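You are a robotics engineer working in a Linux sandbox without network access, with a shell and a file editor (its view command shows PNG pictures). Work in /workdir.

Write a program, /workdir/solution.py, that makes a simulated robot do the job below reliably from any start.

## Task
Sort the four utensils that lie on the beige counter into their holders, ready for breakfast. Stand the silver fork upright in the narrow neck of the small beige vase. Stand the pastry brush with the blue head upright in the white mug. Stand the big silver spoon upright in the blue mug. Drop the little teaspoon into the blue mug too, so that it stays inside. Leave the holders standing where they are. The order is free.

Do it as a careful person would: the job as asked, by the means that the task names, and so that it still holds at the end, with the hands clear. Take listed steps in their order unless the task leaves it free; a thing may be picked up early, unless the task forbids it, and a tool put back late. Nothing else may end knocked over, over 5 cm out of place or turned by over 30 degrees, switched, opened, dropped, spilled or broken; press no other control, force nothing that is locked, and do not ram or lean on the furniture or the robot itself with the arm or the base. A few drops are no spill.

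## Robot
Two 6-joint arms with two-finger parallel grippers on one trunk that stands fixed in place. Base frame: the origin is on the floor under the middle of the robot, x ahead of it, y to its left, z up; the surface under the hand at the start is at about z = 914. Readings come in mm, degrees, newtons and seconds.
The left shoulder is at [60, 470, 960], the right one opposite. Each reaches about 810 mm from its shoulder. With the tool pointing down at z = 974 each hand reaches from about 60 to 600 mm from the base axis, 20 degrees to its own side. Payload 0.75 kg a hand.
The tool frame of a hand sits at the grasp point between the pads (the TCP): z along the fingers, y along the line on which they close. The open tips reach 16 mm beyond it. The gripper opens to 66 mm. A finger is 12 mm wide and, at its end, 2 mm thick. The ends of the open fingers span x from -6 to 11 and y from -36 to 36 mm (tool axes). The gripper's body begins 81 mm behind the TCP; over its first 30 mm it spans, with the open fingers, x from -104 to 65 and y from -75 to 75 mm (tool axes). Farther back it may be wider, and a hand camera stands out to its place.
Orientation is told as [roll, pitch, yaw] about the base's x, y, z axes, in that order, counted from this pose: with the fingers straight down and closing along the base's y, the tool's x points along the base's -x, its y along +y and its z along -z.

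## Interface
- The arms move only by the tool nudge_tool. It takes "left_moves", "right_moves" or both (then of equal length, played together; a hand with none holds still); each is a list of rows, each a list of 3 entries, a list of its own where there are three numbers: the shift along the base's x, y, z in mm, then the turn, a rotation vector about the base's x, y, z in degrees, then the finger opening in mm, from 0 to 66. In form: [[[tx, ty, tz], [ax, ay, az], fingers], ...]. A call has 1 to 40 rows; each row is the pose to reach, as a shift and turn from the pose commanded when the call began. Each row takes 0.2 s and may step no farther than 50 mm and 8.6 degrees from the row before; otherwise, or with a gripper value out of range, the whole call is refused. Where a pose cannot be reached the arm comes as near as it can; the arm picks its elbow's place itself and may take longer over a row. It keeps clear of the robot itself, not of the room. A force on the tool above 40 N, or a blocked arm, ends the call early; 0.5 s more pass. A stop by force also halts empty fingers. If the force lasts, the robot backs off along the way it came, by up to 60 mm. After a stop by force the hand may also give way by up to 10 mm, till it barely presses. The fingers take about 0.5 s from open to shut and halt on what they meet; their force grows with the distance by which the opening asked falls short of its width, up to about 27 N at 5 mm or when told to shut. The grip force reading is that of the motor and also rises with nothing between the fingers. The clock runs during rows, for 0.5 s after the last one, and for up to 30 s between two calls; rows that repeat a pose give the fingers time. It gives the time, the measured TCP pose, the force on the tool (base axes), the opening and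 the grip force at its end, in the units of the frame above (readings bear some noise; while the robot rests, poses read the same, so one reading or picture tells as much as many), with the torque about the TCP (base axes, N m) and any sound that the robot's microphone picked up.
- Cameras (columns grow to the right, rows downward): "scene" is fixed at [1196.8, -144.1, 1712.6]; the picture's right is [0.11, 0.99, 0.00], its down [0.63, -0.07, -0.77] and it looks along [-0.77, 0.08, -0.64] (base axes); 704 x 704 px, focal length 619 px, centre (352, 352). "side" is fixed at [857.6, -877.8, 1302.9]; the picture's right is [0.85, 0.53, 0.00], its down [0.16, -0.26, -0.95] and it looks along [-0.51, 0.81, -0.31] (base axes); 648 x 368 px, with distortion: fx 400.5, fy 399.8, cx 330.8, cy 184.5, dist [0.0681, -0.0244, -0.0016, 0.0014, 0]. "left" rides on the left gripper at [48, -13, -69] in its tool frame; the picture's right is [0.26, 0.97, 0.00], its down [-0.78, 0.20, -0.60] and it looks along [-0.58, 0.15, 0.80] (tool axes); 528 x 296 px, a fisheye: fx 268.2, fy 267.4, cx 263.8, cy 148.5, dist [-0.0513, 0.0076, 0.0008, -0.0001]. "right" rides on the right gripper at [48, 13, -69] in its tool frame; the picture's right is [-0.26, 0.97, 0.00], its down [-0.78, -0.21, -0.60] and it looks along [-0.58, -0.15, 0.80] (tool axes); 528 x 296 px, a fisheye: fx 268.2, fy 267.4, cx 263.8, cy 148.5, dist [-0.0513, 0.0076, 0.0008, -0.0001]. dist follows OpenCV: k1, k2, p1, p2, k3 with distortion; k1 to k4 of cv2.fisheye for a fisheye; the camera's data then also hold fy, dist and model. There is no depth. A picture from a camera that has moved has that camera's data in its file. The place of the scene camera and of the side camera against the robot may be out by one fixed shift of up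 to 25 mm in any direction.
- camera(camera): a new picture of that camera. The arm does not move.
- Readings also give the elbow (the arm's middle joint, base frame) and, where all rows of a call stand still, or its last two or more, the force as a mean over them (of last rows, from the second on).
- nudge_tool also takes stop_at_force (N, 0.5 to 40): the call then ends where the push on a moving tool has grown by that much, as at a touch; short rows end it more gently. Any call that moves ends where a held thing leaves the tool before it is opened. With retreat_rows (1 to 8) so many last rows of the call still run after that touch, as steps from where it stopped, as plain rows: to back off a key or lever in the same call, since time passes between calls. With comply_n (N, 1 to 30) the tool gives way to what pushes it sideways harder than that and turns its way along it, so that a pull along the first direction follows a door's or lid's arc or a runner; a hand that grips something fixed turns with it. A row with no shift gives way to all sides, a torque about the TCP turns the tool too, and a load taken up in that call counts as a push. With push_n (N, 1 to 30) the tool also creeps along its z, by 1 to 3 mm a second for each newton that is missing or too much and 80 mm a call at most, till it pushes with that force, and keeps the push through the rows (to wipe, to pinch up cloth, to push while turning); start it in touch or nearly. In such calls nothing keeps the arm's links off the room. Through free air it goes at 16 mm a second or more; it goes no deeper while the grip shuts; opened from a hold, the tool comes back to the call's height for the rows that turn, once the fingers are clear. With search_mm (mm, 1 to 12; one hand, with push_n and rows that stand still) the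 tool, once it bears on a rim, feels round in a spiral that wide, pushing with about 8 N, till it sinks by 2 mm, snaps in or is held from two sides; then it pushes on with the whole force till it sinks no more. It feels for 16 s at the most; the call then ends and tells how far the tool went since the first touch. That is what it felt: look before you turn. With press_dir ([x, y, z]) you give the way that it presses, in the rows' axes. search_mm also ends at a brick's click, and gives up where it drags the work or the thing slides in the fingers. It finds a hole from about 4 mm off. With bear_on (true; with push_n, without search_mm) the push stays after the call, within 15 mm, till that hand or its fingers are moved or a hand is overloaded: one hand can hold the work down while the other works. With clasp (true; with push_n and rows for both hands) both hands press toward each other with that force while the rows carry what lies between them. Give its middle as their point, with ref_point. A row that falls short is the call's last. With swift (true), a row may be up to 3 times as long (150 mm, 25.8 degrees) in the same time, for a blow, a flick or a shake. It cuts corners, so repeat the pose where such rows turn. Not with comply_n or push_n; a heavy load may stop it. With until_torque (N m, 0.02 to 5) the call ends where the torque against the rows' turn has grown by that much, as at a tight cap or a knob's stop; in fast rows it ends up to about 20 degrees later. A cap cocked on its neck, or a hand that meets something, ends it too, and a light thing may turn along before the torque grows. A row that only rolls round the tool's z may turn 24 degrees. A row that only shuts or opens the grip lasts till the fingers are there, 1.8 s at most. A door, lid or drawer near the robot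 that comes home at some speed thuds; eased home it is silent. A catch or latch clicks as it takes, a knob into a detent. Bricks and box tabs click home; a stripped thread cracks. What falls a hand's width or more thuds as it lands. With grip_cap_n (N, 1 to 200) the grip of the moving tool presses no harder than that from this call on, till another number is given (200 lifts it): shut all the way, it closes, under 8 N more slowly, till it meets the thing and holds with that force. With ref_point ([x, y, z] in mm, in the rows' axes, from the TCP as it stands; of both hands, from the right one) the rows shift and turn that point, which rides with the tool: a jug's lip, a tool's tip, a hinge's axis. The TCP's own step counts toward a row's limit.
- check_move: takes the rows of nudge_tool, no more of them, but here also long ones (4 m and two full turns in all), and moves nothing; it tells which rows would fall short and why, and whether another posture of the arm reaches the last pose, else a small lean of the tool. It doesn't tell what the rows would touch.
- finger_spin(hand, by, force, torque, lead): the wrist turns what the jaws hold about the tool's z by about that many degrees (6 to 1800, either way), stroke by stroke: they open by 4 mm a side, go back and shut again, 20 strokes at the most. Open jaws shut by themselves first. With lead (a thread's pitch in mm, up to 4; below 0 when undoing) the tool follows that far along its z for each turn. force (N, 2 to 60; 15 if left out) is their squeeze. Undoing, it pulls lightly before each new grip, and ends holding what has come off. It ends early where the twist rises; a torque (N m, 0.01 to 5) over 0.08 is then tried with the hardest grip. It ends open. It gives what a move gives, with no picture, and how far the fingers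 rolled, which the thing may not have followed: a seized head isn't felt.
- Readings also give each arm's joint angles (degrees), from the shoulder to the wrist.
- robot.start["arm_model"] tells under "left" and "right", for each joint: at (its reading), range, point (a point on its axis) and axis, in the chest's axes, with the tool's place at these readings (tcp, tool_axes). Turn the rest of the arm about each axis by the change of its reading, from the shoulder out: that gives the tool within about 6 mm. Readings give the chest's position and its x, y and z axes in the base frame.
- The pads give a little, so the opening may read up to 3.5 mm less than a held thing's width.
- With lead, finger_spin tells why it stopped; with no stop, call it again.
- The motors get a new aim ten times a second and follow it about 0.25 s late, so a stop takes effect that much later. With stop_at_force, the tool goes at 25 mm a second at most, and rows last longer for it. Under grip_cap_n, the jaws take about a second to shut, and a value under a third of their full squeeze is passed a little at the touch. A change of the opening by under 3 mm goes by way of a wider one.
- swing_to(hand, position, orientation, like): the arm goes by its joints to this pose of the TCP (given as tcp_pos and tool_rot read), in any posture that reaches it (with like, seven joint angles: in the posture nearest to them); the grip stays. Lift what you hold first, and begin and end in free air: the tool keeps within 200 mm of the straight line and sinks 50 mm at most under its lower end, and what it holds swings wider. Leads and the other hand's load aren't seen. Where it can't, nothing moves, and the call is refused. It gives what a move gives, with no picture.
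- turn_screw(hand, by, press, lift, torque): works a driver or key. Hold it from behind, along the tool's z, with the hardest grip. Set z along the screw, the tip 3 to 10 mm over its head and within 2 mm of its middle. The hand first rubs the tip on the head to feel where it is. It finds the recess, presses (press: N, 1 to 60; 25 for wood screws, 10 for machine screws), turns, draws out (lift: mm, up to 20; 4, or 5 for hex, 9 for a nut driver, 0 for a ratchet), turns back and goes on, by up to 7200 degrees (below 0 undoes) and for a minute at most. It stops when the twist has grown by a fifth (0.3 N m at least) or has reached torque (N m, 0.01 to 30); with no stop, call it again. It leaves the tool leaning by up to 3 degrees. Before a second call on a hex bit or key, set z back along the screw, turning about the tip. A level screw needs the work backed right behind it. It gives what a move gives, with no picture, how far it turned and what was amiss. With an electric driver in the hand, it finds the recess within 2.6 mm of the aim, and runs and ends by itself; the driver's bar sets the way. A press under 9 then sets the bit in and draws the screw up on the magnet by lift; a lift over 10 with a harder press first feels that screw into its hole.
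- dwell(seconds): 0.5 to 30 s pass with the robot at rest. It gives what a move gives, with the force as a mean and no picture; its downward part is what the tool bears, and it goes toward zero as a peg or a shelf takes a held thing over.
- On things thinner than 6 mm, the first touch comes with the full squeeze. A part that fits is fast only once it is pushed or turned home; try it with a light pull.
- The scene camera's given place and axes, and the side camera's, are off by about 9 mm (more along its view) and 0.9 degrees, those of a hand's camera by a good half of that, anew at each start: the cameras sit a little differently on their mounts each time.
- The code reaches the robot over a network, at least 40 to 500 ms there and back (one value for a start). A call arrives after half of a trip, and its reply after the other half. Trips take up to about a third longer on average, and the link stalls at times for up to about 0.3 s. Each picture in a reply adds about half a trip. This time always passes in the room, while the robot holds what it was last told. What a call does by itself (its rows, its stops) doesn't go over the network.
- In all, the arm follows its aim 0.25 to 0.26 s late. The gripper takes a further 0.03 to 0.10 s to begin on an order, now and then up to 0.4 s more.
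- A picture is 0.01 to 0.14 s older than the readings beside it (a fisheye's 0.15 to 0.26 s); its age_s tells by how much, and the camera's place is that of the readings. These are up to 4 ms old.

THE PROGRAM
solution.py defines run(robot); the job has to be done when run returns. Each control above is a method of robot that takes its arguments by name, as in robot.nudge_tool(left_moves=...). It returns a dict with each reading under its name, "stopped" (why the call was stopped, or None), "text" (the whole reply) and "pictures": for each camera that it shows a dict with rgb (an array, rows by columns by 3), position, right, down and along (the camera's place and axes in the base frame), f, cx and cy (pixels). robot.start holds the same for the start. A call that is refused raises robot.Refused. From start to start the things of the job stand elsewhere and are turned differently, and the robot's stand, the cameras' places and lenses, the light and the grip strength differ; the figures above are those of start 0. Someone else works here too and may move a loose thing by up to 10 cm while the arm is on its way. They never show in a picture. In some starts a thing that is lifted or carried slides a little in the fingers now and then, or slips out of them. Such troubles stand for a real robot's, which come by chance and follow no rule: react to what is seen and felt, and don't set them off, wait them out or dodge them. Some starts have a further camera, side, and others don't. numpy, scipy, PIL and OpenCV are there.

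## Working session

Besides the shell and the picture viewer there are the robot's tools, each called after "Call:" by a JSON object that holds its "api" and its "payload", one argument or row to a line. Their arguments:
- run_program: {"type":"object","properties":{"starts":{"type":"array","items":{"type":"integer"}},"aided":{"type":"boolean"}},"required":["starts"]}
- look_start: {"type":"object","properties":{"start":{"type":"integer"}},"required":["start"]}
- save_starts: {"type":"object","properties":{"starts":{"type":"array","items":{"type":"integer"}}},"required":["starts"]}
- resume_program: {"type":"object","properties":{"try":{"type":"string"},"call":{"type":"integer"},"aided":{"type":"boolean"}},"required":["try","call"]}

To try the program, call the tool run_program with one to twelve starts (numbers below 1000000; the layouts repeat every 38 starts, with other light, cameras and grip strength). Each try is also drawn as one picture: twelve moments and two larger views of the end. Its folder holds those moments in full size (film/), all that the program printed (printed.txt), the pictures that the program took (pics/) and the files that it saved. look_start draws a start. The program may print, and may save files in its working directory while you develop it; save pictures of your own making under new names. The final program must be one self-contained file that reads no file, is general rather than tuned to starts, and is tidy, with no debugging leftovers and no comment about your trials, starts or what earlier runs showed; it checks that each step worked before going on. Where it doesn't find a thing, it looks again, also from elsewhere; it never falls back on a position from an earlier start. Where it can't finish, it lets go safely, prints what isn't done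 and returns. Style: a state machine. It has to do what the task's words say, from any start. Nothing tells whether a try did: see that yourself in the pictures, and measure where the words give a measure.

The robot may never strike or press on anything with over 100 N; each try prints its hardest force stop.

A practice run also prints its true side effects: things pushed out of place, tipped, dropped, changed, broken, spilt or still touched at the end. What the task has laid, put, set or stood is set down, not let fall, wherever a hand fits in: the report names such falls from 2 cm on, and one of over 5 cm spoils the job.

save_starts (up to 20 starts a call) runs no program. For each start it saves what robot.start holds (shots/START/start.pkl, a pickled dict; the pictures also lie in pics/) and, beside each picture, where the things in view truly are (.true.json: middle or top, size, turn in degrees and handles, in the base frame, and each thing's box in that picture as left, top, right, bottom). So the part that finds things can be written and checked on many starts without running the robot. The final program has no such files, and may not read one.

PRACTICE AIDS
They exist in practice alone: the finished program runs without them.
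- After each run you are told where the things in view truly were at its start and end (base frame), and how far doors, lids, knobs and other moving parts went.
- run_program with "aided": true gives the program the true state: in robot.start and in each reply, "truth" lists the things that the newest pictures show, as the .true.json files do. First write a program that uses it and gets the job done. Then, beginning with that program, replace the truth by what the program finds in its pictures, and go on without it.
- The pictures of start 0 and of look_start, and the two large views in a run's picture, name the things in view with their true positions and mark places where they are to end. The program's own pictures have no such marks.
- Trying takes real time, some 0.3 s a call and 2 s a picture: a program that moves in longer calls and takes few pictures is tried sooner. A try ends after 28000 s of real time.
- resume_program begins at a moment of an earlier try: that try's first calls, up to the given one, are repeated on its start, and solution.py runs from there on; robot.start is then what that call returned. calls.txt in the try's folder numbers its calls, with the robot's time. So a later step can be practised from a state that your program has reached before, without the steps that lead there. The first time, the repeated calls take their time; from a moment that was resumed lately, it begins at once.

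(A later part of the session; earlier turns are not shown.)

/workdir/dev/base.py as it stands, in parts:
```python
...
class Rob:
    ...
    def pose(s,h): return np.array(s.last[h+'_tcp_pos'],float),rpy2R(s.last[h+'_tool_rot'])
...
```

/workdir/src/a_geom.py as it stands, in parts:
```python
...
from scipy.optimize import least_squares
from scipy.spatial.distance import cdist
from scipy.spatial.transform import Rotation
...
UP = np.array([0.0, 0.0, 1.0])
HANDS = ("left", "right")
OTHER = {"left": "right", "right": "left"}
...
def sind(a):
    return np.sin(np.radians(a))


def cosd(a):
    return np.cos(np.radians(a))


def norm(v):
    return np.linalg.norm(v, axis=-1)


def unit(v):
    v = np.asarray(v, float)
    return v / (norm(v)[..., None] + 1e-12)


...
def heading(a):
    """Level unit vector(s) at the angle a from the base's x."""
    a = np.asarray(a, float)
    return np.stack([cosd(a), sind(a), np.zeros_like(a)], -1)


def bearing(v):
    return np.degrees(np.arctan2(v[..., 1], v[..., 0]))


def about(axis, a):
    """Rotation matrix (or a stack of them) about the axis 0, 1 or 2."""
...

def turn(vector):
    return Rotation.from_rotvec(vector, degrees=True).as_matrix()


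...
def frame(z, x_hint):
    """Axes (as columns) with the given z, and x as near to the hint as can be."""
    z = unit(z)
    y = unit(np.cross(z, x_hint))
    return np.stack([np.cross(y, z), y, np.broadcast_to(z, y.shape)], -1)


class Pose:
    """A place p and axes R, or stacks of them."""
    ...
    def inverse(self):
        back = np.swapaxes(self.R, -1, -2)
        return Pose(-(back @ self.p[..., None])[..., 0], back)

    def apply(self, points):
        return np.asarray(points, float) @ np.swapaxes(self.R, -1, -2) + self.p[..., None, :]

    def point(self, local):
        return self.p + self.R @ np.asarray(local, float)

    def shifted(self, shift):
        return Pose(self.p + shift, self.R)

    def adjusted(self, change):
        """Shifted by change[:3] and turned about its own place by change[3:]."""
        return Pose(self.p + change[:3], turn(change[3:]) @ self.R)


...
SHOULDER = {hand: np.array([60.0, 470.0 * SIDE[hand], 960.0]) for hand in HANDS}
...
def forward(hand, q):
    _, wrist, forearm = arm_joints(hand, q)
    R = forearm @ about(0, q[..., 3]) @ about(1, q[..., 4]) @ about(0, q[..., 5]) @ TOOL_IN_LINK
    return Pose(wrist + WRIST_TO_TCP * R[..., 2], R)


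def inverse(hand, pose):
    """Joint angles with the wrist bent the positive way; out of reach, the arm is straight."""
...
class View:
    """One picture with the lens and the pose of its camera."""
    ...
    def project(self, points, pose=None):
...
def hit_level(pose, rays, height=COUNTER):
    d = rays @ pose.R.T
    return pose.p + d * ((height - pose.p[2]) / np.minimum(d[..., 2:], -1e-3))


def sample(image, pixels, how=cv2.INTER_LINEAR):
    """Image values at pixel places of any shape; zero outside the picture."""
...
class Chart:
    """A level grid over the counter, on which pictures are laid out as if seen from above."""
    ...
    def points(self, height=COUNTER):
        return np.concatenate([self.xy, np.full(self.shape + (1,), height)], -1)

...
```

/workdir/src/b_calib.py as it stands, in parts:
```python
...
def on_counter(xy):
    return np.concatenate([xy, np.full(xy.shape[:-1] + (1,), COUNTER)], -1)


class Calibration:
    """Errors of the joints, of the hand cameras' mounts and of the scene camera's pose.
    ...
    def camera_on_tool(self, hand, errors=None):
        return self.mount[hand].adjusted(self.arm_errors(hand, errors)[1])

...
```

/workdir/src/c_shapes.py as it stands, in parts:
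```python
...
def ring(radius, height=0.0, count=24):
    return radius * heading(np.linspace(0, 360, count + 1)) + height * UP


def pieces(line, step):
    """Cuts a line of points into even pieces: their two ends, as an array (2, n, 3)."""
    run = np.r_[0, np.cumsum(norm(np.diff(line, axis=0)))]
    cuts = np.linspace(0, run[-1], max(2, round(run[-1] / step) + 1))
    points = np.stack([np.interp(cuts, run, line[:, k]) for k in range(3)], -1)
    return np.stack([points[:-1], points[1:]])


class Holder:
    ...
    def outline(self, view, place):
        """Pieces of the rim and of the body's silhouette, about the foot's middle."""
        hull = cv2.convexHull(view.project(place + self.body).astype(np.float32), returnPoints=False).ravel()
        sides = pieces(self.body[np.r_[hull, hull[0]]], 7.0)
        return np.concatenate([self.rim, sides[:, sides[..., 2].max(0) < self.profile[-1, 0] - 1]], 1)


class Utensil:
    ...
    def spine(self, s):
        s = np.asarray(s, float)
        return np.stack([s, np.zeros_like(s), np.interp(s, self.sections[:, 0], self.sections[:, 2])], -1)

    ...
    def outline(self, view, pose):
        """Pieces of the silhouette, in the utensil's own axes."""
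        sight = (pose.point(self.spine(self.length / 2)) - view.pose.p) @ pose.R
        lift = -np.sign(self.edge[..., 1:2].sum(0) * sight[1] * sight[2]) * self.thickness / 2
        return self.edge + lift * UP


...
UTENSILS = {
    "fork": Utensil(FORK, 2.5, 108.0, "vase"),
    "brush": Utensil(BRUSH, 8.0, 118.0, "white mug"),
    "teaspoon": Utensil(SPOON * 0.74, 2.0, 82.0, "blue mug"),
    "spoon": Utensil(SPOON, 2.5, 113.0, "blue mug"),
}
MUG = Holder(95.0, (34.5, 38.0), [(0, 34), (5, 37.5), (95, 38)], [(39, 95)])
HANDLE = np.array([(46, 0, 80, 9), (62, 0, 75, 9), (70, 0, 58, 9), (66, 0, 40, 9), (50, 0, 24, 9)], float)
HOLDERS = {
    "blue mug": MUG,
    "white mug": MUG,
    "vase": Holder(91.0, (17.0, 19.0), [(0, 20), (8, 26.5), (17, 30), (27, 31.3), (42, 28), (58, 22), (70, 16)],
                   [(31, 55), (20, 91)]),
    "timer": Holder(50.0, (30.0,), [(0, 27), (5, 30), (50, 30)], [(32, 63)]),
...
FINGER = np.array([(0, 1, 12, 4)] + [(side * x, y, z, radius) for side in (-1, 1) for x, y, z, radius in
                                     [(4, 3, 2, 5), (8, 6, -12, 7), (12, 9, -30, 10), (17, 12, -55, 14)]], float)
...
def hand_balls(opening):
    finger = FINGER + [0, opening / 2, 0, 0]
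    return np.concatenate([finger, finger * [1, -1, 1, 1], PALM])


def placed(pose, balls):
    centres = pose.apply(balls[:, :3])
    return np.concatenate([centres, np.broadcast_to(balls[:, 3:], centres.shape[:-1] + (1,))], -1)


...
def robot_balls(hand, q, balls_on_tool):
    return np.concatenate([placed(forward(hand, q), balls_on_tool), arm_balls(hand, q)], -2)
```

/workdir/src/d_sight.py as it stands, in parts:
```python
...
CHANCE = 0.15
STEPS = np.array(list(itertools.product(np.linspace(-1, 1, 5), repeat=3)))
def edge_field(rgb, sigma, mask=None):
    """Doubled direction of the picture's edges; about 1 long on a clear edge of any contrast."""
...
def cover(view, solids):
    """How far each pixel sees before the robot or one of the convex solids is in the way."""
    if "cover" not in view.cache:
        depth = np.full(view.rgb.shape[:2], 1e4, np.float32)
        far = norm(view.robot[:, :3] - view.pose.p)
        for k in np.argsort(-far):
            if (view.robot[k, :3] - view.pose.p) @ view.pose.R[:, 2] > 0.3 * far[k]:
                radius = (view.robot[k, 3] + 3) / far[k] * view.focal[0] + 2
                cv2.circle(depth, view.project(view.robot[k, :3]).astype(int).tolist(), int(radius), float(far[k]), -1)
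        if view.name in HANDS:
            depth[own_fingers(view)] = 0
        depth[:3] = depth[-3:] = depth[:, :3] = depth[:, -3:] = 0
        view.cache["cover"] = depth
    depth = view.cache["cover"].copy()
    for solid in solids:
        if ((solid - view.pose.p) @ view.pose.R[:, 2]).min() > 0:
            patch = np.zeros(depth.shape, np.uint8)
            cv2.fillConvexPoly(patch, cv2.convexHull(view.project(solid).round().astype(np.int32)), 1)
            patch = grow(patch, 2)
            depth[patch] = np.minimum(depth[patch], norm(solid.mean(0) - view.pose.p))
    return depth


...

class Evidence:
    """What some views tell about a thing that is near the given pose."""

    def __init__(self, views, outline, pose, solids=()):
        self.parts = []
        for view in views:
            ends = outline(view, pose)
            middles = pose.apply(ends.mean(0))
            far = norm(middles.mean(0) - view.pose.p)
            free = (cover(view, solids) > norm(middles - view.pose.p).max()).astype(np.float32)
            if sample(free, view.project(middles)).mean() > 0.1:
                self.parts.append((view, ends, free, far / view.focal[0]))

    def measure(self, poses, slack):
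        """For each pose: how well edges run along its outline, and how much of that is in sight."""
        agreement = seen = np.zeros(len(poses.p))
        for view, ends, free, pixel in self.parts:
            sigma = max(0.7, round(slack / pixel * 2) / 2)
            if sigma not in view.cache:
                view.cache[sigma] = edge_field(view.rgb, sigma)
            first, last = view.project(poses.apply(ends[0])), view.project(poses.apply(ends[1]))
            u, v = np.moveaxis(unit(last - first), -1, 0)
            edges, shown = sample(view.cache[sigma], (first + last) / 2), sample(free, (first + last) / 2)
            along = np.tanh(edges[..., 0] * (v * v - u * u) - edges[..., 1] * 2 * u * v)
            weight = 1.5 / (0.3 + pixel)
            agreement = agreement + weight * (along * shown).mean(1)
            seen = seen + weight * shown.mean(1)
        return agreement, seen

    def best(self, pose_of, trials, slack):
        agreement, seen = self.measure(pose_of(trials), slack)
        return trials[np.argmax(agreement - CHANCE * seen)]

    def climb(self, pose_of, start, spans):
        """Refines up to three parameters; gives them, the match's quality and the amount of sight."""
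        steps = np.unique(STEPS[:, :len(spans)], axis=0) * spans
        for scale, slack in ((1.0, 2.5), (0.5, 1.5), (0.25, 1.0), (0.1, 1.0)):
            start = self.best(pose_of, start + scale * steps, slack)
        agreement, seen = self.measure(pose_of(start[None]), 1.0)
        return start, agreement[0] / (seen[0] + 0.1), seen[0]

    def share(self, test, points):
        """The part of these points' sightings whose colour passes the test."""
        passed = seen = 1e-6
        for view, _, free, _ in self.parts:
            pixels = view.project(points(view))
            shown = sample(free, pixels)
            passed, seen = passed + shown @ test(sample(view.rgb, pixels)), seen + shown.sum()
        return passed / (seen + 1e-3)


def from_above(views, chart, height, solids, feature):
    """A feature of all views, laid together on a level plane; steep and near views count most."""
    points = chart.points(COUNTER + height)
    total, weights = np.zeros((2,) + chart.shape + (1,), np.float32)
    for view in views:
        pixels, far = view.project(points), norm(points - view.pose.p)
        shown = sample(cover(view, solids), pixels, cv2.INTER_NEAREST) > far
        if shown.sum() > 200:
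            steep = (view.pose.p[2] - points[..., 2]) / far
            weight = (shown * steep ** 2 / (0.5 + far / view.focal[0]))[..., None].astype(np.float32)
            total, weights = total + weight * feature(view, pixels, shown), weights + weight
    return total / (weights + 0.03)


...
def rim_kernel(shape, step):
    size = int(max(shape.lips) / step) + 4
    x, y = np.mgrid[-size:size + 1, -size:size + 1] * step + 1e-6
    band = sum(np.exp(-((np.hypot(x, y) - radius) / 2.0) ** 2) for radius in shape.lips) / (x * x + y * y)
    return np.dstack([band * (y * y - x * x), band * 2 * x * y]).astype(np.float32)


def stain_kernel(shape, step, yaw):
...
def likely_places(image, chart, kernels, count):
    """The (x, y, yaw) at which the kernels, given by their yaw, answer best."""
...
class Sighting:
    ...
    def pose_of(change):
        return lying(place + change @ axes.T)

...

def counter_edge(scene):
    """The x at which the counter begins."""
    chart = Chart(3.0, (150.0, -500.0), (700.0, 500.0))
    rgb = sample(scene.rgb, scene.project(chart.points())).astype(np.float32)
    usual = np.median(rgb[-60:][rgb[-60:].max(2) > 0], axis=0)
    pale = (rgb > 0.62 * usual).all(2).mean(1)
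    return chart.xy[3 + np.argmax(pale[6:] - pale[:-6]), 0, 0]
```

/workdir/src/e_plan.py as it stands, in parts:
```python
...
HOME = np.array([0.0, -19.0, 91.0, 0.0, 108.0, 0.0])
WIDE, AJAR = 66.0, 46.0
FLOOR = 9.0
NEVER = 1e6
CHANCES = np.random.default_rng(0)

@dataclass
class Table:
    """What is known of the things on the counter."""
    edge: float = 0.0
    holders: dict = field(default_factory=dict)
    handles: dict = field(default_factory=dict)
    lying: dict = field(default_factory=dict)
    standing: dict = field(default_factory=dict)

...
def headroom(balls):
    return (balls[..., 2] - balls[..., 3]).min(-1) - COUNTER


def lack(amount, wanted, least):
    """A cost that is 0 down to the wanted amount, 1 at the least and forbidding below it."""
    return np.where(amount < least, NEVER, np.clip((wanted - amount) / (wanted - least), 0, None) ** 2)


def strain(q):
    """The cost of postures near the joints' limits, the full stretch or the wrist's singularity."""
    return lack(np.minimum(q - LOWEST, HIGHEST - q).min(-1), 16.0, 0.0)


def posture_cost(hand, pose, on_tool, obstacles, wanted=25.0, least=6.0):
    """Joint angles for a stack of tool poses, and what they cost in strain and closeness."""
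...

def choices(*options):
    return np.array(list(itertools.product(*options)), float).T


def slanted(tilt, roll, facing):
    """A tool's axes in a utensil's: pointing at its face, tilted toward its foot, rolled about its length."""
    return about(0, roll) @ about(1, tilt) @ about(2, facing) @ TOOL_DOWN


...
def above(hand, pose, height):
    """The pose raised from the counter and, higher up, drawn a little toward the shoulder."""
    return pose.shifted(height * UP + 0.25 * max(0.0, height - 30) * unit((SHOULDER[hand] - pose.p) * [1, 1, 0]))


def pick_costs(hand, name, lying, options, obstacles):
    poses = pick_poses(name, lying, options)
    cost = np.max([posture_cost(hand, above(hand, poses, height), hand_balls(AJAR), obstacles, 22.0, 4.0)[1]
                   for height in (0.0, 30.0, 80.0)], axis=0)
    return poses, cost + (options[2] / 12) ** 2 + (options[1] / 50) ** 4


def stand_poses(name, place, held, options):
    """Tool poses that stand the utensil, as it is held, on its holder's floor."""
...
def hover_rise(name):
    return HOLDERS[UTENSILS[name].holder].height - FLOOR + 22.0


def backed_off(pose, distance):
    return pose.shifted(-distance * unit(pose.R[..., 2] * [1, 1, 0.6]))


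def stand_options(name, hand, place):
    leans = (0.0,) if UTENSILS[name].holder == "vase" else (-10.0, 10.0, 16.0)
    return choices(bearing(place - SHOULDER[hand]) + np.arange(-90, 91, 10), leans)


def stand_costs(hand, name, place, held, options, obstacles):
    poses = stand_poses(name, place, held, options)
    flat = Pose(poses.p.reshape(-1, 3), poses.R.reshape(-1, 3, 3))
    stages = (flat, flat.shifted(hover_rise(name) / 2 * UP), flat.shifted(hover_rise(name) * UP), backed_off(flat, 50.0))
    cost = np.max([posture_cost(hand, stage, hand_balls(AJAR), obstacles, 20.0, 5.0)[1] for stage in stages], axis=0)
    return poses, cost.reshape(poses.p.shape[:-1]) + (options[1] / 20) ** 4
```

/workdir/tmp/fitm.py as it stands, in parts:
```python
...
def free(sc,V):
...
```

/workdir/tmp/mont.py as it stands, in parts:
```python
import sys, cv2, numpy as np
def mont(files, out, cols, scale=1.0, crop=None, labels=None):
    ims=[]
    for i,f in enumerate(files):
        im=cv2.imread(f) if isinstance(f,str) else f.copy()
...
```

```bash
cd /workdir; python - <<'E'
s=open('src/d_sight.py').read()
a=s.index('class Evidence'); b=s.index('def from_above')
s=s[:a]+'''class Evidence:
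    """What some views tell about a thing that is near the given pose."""

    def __init__(self, views, outline, pose, solids=()):
        self.parts = []
        for view in views:
            ends, depth = outline(view, pose), cover(view, solids)
            middles = pose.apply(ends.mean(0))
            far = norm(middles - view.pose.p)
            if (sample(depth, view.project(middles), cv2.INTER_NEAREST) > far).mean() > 0.1:
                self.parts.append((view, ends, depth, far))

    def measure(self, poses, slack):
        """For each pose: how well edges run along its outline, and how much of that is in sight."""
        agreement = seen = np.zeros(len(poses.p))
        for view, ends, depth, far in self.parts:
            pixel = far.mean() / view.focal[0]
            sigma = max(0.7, round(slack / pixel * 2) / 2)
            if sigma not in view.cache:
                view.cache[sigma] = edge_field(view.rgb, sigma)
            first, last = view.project(poses.apply(ends[0])), view.project(poses.apply(ends[1]))
            u, v = np.moveaxis(unit(last - first), -1, 0)
            edges = sample(view.cache[sigma], (first + last) / 2)
            along = np.tanh(edges[..., 0] * (v * v - u * u) - edges[..., 1] * 2 * u * v)
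            shown = (sample(depth, (first + last) / 2, cv2.INTER_NEAREST) > far) * 1.5 / (0.3 + pixel)
            agreement, seen = agreement + (along * shown).mean(1), seen + shown.mean(1)
        return agreement, seen

    def best(self, pose_of, trials, slack, count=1):
        agreement, seen = self.measure(pose_of(trials), slack)
        return trials[np.argsort(CHANCE * seen - agreement)[:count]]

    def climb(self, pose_of, start, spans):
        """Refines up to three parameters and tells what is then seen."""
        steps = np.unique(STEPS[:, :len(spans)], axis=0) * spans
        for scale, slack in ((1.0, 2.5), (0.5, 1.5), (0.25, 1.0), (0.1, 1.0)):
            start = self.best(pose_of, start + scale * steps, slack)[0]
        agreement, seen = self.measure(pose_of(start[None]), 1.0)
        return Sighting(pose_of(start), agreement[0] / (seen[0] + 0.1), seen[0])

    def search(self, pose_of, trials, spans):
        """Refines the most promising of many trials."""
        found = [self.climb(pose_of, start, spans) for start in self.best(pose_of, trials, 2.5, 4)]
        return max(found, key=lambda sighting: (sighting.quality - CHANCE) * sighting.seen)

    def share(self, test, points):
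        """The part of these points' sightings whose colour passes the test."""
        passed = seen = 0.0
        for view, _, depth, _ in self.parts:
            pixels = view.project(points(view))
            shown = sample(depth, pixels, cv2.INTER_NEAREST) > norm(points(view) - view.pose.p)
            passed, seen = passed + (shown & test(sample(view.rgb, pixels))).sum(), seen + shown.sum()
        return passed / (seen + 1e-3)


'''+s[b:]
a=s.index('@dataclass\nclass Sighting'); b=s.index('def counter_edge')
s=s[:a]+'''def counter_edge(scene):
    """The x at which the counter begins."""
    chart = Chart(3.0, (150.0, -500.0), (700.0, 500.0))
    rgb = sample(scene.rgb, scene.project(chart.points())).astype(np.float32)
    usual = np.median(rgb[-60:][rgb[-60:].max(2) > 0], axis=0)
    pale = (rgb > 0.62 * usual).all(2).mean(1)
    return chart.xy[3 + np.argmax(pale[6:] - pale[:-6]), 0, 0]


def upright_at(xy):
    return Pose(on_counter(xy), np.broadcast_to(np.eye(3), xy.shape[:-1] + (3, 3)))


def fit_holder(name, views, xy, solids):
    shape = HOLDERS[name]
    evidence = Evidence(views, lambda view, pose: shape.outline(view, pose.p), upright_at(xy), solids)
    found = evidence.climb(upright_at, xy, [6.0, 6.0])
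    place = found.pose.p

    def wall(view):
        facing = heading(bearing(view.pose.p - place) + np.linspace(-50, 50, 5))
        return place + np.concatenate([shape.radius * facing + height * UP for height in (25, 45, 65)])

    if name == "timer":
        found.quality *= min(1.0, 2 * evidence.share(is_red, lambda view: place + ring(20, 58, 8)))
    else:
        blue = min(1.0, 3 * evidence.share(is_blue, wall))
        found.quality *= blue if name == "blue mug" else 1 - blue
    return found


def find_holder(name, views, chart, solids):
    shape = HOLDERS[name]
    edges = from_above(views, chart, shape.height, solids, level_edges)
    places = likely_places(edges, chart, {0: rim_kernel(shape, chart.step)}, 4)
    return max((fit_holder(name, views, place[:2], solids) for place in places), key=lambda found: found.quality)


def find_handle(views, place, solids):
    """The direction in which a mug's handle points."""
    arcs = [HANDLE[:, :3] + [0, aside, 0] + out * unit(HANDLE[:, :3] - [40, 0, 52]) for aside, out in ((-6, 0), (6, 0), (0, -5), (0, 5))]
    ends = np.concatenate([pieces(arc, 8.0) for arc in arcs], 1)
    yaws = np.arange(0.0, 360.0, 4.0)
    whole = np.concatenate([ends @ about(2, yaw).T for yaw in (0, 90, 180, 270)], 1)
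    evidence = Evidence(views, lambda view, pose: whole, upright_at(place[:2]), solids)
    evidence.parts = [(view, ends, depth, np.full(ends.shape[1], far.max())) for view, _, depth, far in evidence.parts]
    return evidence.best(lambda yaw: Pose(np.tile(place, (len(yaw), 1)), about(2, yaw)), yaws, 1.5)[0]


def lying_at(shape, face_down):
    """Poses of a utensil on the counter from (x, y, yaw) of its middle."""
    rest = Pose([-shape.length / 2, 0, 0], np.eye(3))
    if face_down:
        slope = ((shape.sections[:, 2] - shape.sections[0, 2])[1:] / shape.sections[1:, 0]).max()
        rest = Pose(rest.p + 2 * shape.sections[0, 2] * UP, about(1, -np.degrees(np.arctan(slope))) @ about(0, 180.0))
    return lambda place: Pose(on_counter(place[..., :2]), about(2, place[..., 2])) @ rest


def place_of(name, lying):
    return np.r_[lying.point([UTENSILS[name].length / 2, 0, 0])[:2], bearing(lying.R[:, 0])]


def fit_lying(name, views, place, solids, face_down=False):
    shape = UTENSILS[name]
    lying, axes = lying_at(shape, face_down), about(2, place[2])
    evidence = Evidence(views, shape.outline, lying(place), solids)
    found = evidence.climb(lambda change: lying(place + change @ axes.T), np.zeros(3), [12.0, 6.0, 4.0])
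    head = found.pose.apply(shape.spine(shape.length * np.linspace(0.77, 0.95, 8)))
    blue = min(1.0, 2 * evidence.share(is_blue, lambda view: head))
    found.quality *= 0.5 + 0.5 * blue if name == "brush" else 1 - 0.3 * blue
    return found


def overlap(name, pose, other, other_pose):
    """Whether two utensils would lie along each other."""
    apart = cdist(pose.apply(UTENSILS[name].balls[:, :3]), other_pose.apply(UTENSILS[other].balls[:, :3]))
    return (apart.min(1) < 14).mean() > 0.35


def find_lying(names, views, chart, solids, known, sides):
    """The utensils' likeliest poses, apart from each other and from those known."""
    stains, options = from_above(views, chart, 8.0, solids, level_stains), []
    for name in names:
        kernels = {yaw: stain_kernel(UTENSILS[name], chart.step, yaw) for yaw in range(0, 360, 6)}
        found = [max((fit_lying(name, views, place, solids, side) for side in sides), key=lambda one: one.quality)
                 for place in likely_places(stains, chart, kernels, 8)]
        options.append([(name, one) for one in found if not any(overlap(name, one.pose, *other) for other in known.items())]
                       + [(name, Sighting(Pose(len(options) * 1e3 * UP, np.eye(3)), 0.0, 0.0))])
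    clashes = {(id(a), id(b)) for first, second in itertools.combinations(options, 2)
               for a, b in itertools.product(first, second) if overlap(a[0], a[1].pose, b[0], b[1].pose)}
    return dict(max(itertools.product(*options), key=lambda chosen: sum(one.quality for _, one in chosen)
                    - sum((id(a), id(b)) in clashes for a, b in itertools.combinations(chosen, 2))))


def fit_held(name, views, tool, held, solids):
    """The utensil's pose in the tool's axes, where it may have slid and swung between the pads."""
    along = unit(held.R[:, 0] * [1, 0, 1])
    across = np.cross(along, [0.0, 1.0, 0.0])

    def in_plane(change):
        swing = Pose(np.zeros_like(change), about(1, change[..., 2]))
        return tool @ swing @ Pose(held.p + change[..., :1] * along + change[..., 1:2] * across, held.R)

    evidence = Evidence(views, UTENSILS[name].outline, tool @ held, solids)
    trials = choices(np.arange(-36, 37, 6), np.arange(-9, 10, 3), np.arange(-36, 37, 2)).T
    held = tool.inverse() @ evidence.search(in_plane, trials, [6.0, 3.0, 2.0]).pose

    def askew(change):
        skew = Rotation.from_rotvec(change[..., 1:2] * across + change[..., 2:] * held.R[:, 0], degrees=True)
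        return tool @ Pose(change[..., :1] * [0.0, 1.0, 0.0], skew.as_matrix()) @ held

    found = evidence.climb(askew, np.zeros(3), [2.0, 2.0, 10.0])
    return replace(found, pose=tool.inverse() @ found.pose)


def fit_standing(name, views, place, solids):
    """The pose of a utensil that stands on its holder's floor and leans on the rim."""
    shape, holder = UTENSILS[name], HOLDERS[UTENSILS[name].holder]
    upright = frame(shape.spine(shape.neck) - shape.spine(0.0), UP).T
    showing = shape.edge[..., 0].min(0) > 85

    def leaning(change):
        azimuth, lean, roll = np.moveaxis(change, -1, 0)
        line = cosd(lean)[..., None] * UP + sind(lean)[..., None] * heading(azimuth)
        touch = place + holder.height * UP + (holder.lips[0] - 3) * heading(azimuth)
        foot = touch - line * (holder.height - FLOOR) / line[..., 2:]
        return Pose(foot, frame(line, heading(azimuth)) @ about(2, roll) @ upright)

    middle = Pose(place + FLOOR * UP, upright)
    evidence = Evidence(views, lambda view, pose: shape.outline(view, pose)[:, showing], middle, solids)
    trials = choices(np.arange(0, 360, 6), np.arange(3, 42, 2), np.arange(0, 360, 45)).T
    return evidence.search(leaning, trials, [6.0, 2.0, 25.0])
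'''
s=s.replace('''class Evidence:''','''@dataclass
class Sighting:
    pose: Pose
    quality: float
    seen: float


class Evidence:''')
s=s.replace("int(radius), float(far[k]), -1)","int(radius),\n                           float(far[k] - view.robot[k, 3] / 2), -1)")
open('src/d_sight.py','w').write(s)

s=open('src/e_plan.py').read()
s=s.replace('''def choices(*options):
    return np.array(list(itertools.product(*options)), float).T


''','')
s=s.replace('FLOOR = 9.0\n','')
s=s[:s.index('def stand_options')]+'''def stand_options(name, hand, place):
    leans = (0.0,) if UTENSILS[name].holder == "vase" else (-10.0, 10.0, 16.0)
    return choices(bearing(place - SHOULDER[hand]) + np.arange(-90, 91, 10), leans)


def stand_costs(hand, name, place, held, options, obstacles):
    """What each option costs, for one way of holding the utensil or for a stack of them."""
    poses = stand_poses(name, place, held, options)
    flat = Pose(poses.p.reshape(-1, 3), poses.R.reshape(-1, 3, 3))
    stages = (flat, flat.shifted(hover_rise(name) / 2 * UP), flat.shifted(hover_rise(name) * UP), backed_off(flat, 50.0))
    cost = np.max([posture_cost(hand, stage, hand_balls(AJAR), obstacles, 22.0, 5.0)[1] for stage in stages], axis=0)
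    return cost.reshape(poses.p.shape[:-1]) + (options[1] / 20) ** 4


def least_stand_costs(hand, name, table, held):
    place = table.holders[UTENSILS[name].holder]
    return stand_costs(hand, name, place, held, stand_options(name, hand, place), table.obstacles(name)).min(-1)


def neck_grips(name):
    """Ways to take a utensil in the air by its neck, as poses of the utensil in the tool's axes."""
    tilt, roll, facing = choices((0, 10, 20, 30, 40), (0, 180), (0, 180))
    shape = UTENSILS[name]
    return Pose(np.tile(shape.spine(shape.neck), (len(tilt), 1)), slanted(tilt, roll, facing)).inverse()


@dataclass
class Pick:
    cost: float
    hand: str
    option: np.ndarray


def plan_pick(name, lying, table, detours=True):
    """The best way to pick: so that the hand can stand the utensil, else hand it over, else lay it elsewhere."""
    neck, obstacles = UTENSILS[name].neck, table.obstacles(name)
    routes = [((neck - 9, neck), lambda hand, held: least_stand_costs(hand, name, table, held))]
    if detours:
        routes += [((neck - 62, neck - 52), lambda hand, held: 4 + least_stand_costs(OTHER[hand], name, table, neck_grips(name)).min()),
                   (np.linspace(20, neck, 6), lambda hand, held: 12.0)]
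    best = Pick(NEVER, "", np.zeros(4))
    for stations, onward in routes:
        options = choices(stations, np.arange(-40, 46, 10), (-20, -10, 0, 10, 20), (0, 180))
        for hand in HANDS:
            poses, cost = pick_costs(hand, name, lying, options, obstacles)
            cost += (neck - options[0]) / 100
            few = np.argsort(cost)[:min(80, (cost < best.cost).sum())]
            if len(few):
                total = cost[few] + onward(hand, poses[few].inverse() @ lying)
                if total.min() < best.cost:
                    best = Pick(total.min(), hand, options[:, few[total.argmin()]])
        if best.cost < 4:
            break
    return best


def plan_set_down(hand, name, held, table, count):
    """A tool pose that lays the utensil on a free spot, if possible one from which it can be stood."""
    shape, obstacles = UTENSILS[name], table.obstacles(name)
    places = CHANCES.uniform([table.edge + 110, -550, -180], [720, 550, 180], (1500, 3))
    lying = lying_at(shape, held.R[2, 2] > 0)(places)
    tool = lying @ held.inverse()
    tool = tool.shifted(np.maximum(-headroom(placed(tool, hand_balls(AJAR))), 1.0)[:, None] * UP)
    cost = lack(obstacles.gap(placed(lying, shape.balls)), 70.0, 20.0) + np.max(
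        [posture_cost(hand, above(hand, tool, height), hand_balls(AJAR), obstacles)[1] for height in (0.0, 80.0)], axis=0)
    few = [k for k in np.argsort(cost)[:count] if cost[k] < NEVER]
    if not few:
        return None
    return tool[min(few, key=lambda k: cost[k] + min(50.0, plan_pick(name, lying[k], table, False).cost))]


def plan_handover(giver, name, held, table, now):
    """Where the giver presents the utensil, and how the other hand is to hold it."""
    taker, obstacles, count = OTHER[giver], table.obstacles(name), 40000
    grips = neck_grips(name)
    onward = least_stand_costs(taker, name, table, grips)
    which = CHANCES.integers(len(onward), size=count)
    giving = Pose(CHANCES.uniform([table.edge + 90, -200, 1080], [620, 200, 1250], (count, 3)),
                  Rotation.random(count, random_state=CHANCES).as_matrix())
    taking = giving @ held @ grips[which].inverse()
    cost = onward[which] + strain(inverse(giver, giving)) + strain(inverse(taker, taking))
    cost += (giving.p[:, 2] - 1080) / 300 + lack(giving.p[:, 0] - table.edge, 200.0, 60.0)
    cost += abs(inverse(giver, giving) - now).sum(1) / 600
    few = np.argsort(cost)[:400]
    giving, taking, cost = giving[few], taking[few], cost[few]
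    carried = np.concatenate([hand_balls(AJAR), placed(held, UTENSILS[name].balls)])
    for back in (0.0, 70.0):
        cost += posture_cost(giver, withdrawn(giving, back), carried, obstacles, 70.0, 35.0)[1]
        cost += posture_cost(taker, withdrawn(taking, back), hand_balls(AJAR), obstacles, 70.0, 35.0)[1]
    one, other = placed(giving, hand_balls(AJAR))[:, :, None], placed(taking, hand_balls(AJAR))[:, None]
    gaps = norm(one[..., :3] - other[..., :3]) - one[..., 3] - other[..., 3]
    cost += 2 * lack(gaps.min((1, 2)), 35.0, 12.0) + 2 * lack(gaps[:, 2 * len(FINGER):, 2 * len(FINGER):].min((1, 2)), 130.0, 50.0)
    best = cost.argmin()
    return (giving[best], grips[which[few[best]]]) if cost[best] < NEVER else None


def plan_look(hand, camera_on_tool, targets, obstacles, dislike):
    """Joint angles from which the hand's camera sees the targets; dislike(direction, distance) rates viewpoints."""
    count, middle = 3000, targets.mean(0)
    azimuth, elevation, distance, roll = CHANCES.uniform([-180, 12, 200, -25], [180, 85, 520, 25], (count, 4)).T
    outward = cosd(elevation)[:, None] * heading(azimuth) + sind(elevation)[:, None] * UP
    axes = frame(-outward, heading(azimuth + 90)) @ about(2, roll + 180 * (np.arange(count) % 2))
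    camera = Pose(middle + distance[:, None] * outward, axes)
    tool = camera @ camera_on_tool.inverse()
    cost = dislike(outward, distance) + strain(inverse(hand, tool))
    few = np.argsort(cost)[:300]
    q, closeness = posture_cost(hand, tool[few], hand_balls(WIDE), obstacles, 80.0, 40.0)
    cost = cost[few] + closeness + lack(headroom(placed(tool[few], hand_balls(WIDE))), 90.0, 50.0)
    for target in targets:
        line = target + unit(camera.p[few] - target)[:, None] * np.linspace(50, 1, 20)[:, None] * 0
        line = target + unit(camera.p[few] - target)[:, None] * np.linspace(50, distance[few], 20).T[..., None]
        cost += 1.5 * (obstacles.gap(np.concatenate([line, np.zeros_like(line[..., :1])], -1)) < 3)
    return q[cost.argmin()] if cost.min() < NEVER else None


def plan_path(hand, start, goal, on_tool, obstacles, edge):
    """Joint angles to pass through on a clear way, preferably with the hand beyond x = edge; None if there is none."""
    ends = np.array([start, goal])
    tools = forward(hand, ends)
    inward = unit((SHOULDER[hand] - tools.p) * [1, 1, 0])
    nodes = [ends] + [inverse(hand, tools.shifted(up * UP + back * inward))
                      for up in (0, 50, 110, 180) for back in (0, 60, 150) if up or back]
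    share = CHANCES.uniform(0, 1, (40, 1))
    nodes = np.concatenate(nodes + [start + share * (goal - start) + CHANCES.normal([0, -15, 0, 0, 0, 0], [12, 15, 20, 20, 20, 20], (40, 6))])
    nodes = nodes[(strain(nodes) < NEVER) | (np.arange(len(nodes)) < 2)]

    def gaps(q):
        balls = robot_balls(hand, q, on_tool)
        return np.minimum(obstacles.gap(balls), headroom(balls))

    def trouble(a, b):
        q = np.linspace(a, b, 8 + int(abs(b - a) @ [0.5, 0.5, 0.4, 0.15, 0.2, 0.1]))
        places, gap = forward(hand, q).p, gaps(q)
        allowed = (at_ends - 2 + 0.3 * cdist(places, tools.p)).min(1)
        if (gap < np.minimum(allowed - 12, 10)).any():
            return NEVER
        return 25 * np.maximum(np.minimum(allowed, 45) - gap, 0).max() + 2 * np.maximum(edge - places[:, 0], 0).max()

    at_ends, tried = gaps(ends), set()
    lengths = 25 + norm((nodes[:, None] - nodes) * [3, 3, 2, 1, 1, 0.7])
    while True:
        total, before = dijkstra(lengths, indices=0, return_predecessors=True)
        if total[1] >= NEVER:
            return None
        way = [1]
        while way[0]:
            way.insert(0, before[way[0]])
        untried = [leg for leg in zip(way, way[1:]) if leg not in tried]
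        if not untried:
            return nodes[way[1:]]
        for a, b in untried:
            lengths[a, b] = lengths[b, a] = lengths[a, b] + trouble(nodes[a], nodes[b])
            tried |= {(a, b), (b, a)}
'''
s=s.replace('''        line = target + unit(camera.p[few] - target)[:, None] * np.linspace(50, 1, 20)[:, None] * 0
''','')
s=s.replace('''def backed_off(pose, distance):''','''def withdrawn(pose, distance):
    return pose.shifted(-distance * pose.R[..., 2])


def backed_off(pose, distance):''')
open('src/e_plan.py','w').write(s)
s=open('src/a_geom.py').read()
s=s.replace('''def turn(vector):''','''def choices(*options):
    """All combinations, one row for each kind of option."""
    return np.array(list(itertools.product(*options)), float).T


def turn(vector):''')
s=s.replace("from scipy.spatial.distance","from scipy.sparse.csgraph import dijkstra\nfrom scipy.spatial.distance")
open('src/a_geom.py','w').write(s)
s=open('src/c_shapes.py').read()
s=s.replace('''MUG = Holder''','''FLOOR = 9.0
MUG = Holder''')
open('src/c_shapes.py','w').write(s)
E
cd tmp; cat > t12.py <<'E'
# design of the survey postures
from lib import *
start=pickle.load(open('/workdir/shots/0/start.pkl','rb')); cal=Calibration(start); h='right'; M=cal.mount[h]
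v=View(h,start['pictures'][h]); v.robot=np.zeros((0,4)); free=cover(v,[])>0
rng=np.random.default_rng(1); N=60000
Q=rng.uniform([-20,-40,35,-110,25,-150],[60,50,130,110,110,150],(N,6)); P=forward(h,Q); C=P@M
B=robot_balls(h,Q,hand_balls(66))
hb=B[:,:len(hand_balls(66))]
ok=(headroom(hb)>175)&(P.p[:,2]<1260)&((B[...,1]+B[...,3]).max(1)<-70)&(P.p[:,0]>300)&(C.R[:,2,2]<-0.6)
Q=Q[ok]; C=C[ok]; print(len(Q))
G=np.array([(x,y,914.) for x in range(380,781,40) for y in range(-520,281,40)])
def vis(c):
    u=v.project(G,c); d=norm(G-c.p); return (sample(free.astype(np.uint8),u,cv2.INTER_NEAREST)>0)&(d**2/(c.p[2]-914)/268<3.0)
Q=np.r_[HOME[None],Q[:2500]]; C=forward(h,Q)@M
V=np.array([vis(C[i]) for i in range(len(Q))])
keep=(V[:,abs(G[:,1])<400].sum(1)>70); keep[0]=True; Q,C,V=Q[keep],C[keep],V[keep]; print(len(Q))
dd=np.array(JOINT_DOUBT+MOUNT_DOUBT)
def info(i):
    g=G[V[i]]; g=g[np.linspace(0,len(g)-1,20).astype(int)]; rays=unit(g-C[i].p)@C[i].R
    J=np.array([((hit_level(forward(h,Q[i]+e[:6])@M.adjusted(e[6:]),rays)-g)[:,:2]).ravel()*100 for e in np.diag(dd)/100]).T
    # per view pose noise
    K=np.array([((hit_level(C[i].adjusted(e),rays)-g)[:,:2]).ravel()*100 for e in np.diag([.7,.7,.7,.15,.15,.15])/100]).T
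    return J.T@np.linalg.solve(K@K.T+np.eye(40)*1.0,J)
I=np.array([info(i) for i in range(len(Q))])
QT=np.c_[rng.uniform(0,50,40),rng.uniform(10,50,40),rng.uniform(30,90,40),rng.uniform(-90,90,40),rng.uniform(20,100,40),rng.uniform(-170,170,40)]
JT=np.array([(forward(h,QT+e[:6]).p-forward(h,QT).p).ravel()*100 for e in np.diag(dd)/100]).T
W=JT.T@JT/40+np.diag([0]*6+[25]*3+[0]*3)
def crit(S): 
    n=V[S].sum(0); travel=sum(abs(Q[a]-Q[b]).max() for a,b in zip(S,S[1:]+[0]))
    return np.sqrt(np.trace(W@np.linalg.inv(I[S].sum(0)+np.eye(12))))+3*np.mean(np.maximum(2-n,0))+travel/1500
best=None
for rep in range(4):
    S=[0]+list(rng.integers(len(Q),size=5))
    for it in range(4):
        for k in range(1,6): S[k]=min(range(len(Q)),key=lambda i:crit(S[:k]+[i]+S[k+1:]))
    print(crit(S),np.sqrt(np.trace(W@np.linalg.inv(I[S].sum(0)+np.eye(12)))),np.bincount(V[S].sum(0)))
    if best is None or crit(S)<crit(best): best=S
print(Q[best].round().tolist()); print(forward(h,Q[best]).p, C[best].R[:,:,2])
E
python t12.py
```

```text
1948
307
2.6113642946184266 1.7657851931592874 [ 18   9 105  58  37   4]
2.6165476979345126 1.6704292414785291 [13  8 97 92 21]
2.5052791820483855 1.616733515430541 [ 13   8 109  57  37   7]
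2.465936106759205 1.6280497553358428 [13  6 98 76 28 10]
[[0.0, -19.0, 91.0, 0.0, 108.0, 0.0], [46.0, 30.0, 38.0, -59.0, 96.0, -147.0], [25.0, 28.0, 37.0, 45.0, 66.0, 78.0], [38.0, 11.0, 62.0, 10.0, 47.0, 131.0], [-1.0, 9.0, 56.0, 41.0, 87.0, 94.0], [9.0, -14.0, 107.0, 60.0, 59.0, 117.0]]
[[ 304.38 -470.   1155.89]
 [ 528.11 -229.37 1200.4 ]
 [ 539.58  -97.53 1247.13]
 [ 497.15  -94.   1229.32]
 [ 512.43 -347.19 1241.48]
 [ 418.52 -265.49 1158.78]] [[ 0.58 -0.15 -0.8 ]
 [ 0.19 -0.42 -0.89]
 [ 0.57  0.4  -0.72]
 [ 0.46  0.14 -0.87]
 [ 0.28  0.11 -0.95]
 [-0.06  0.56 -0.83]]
```

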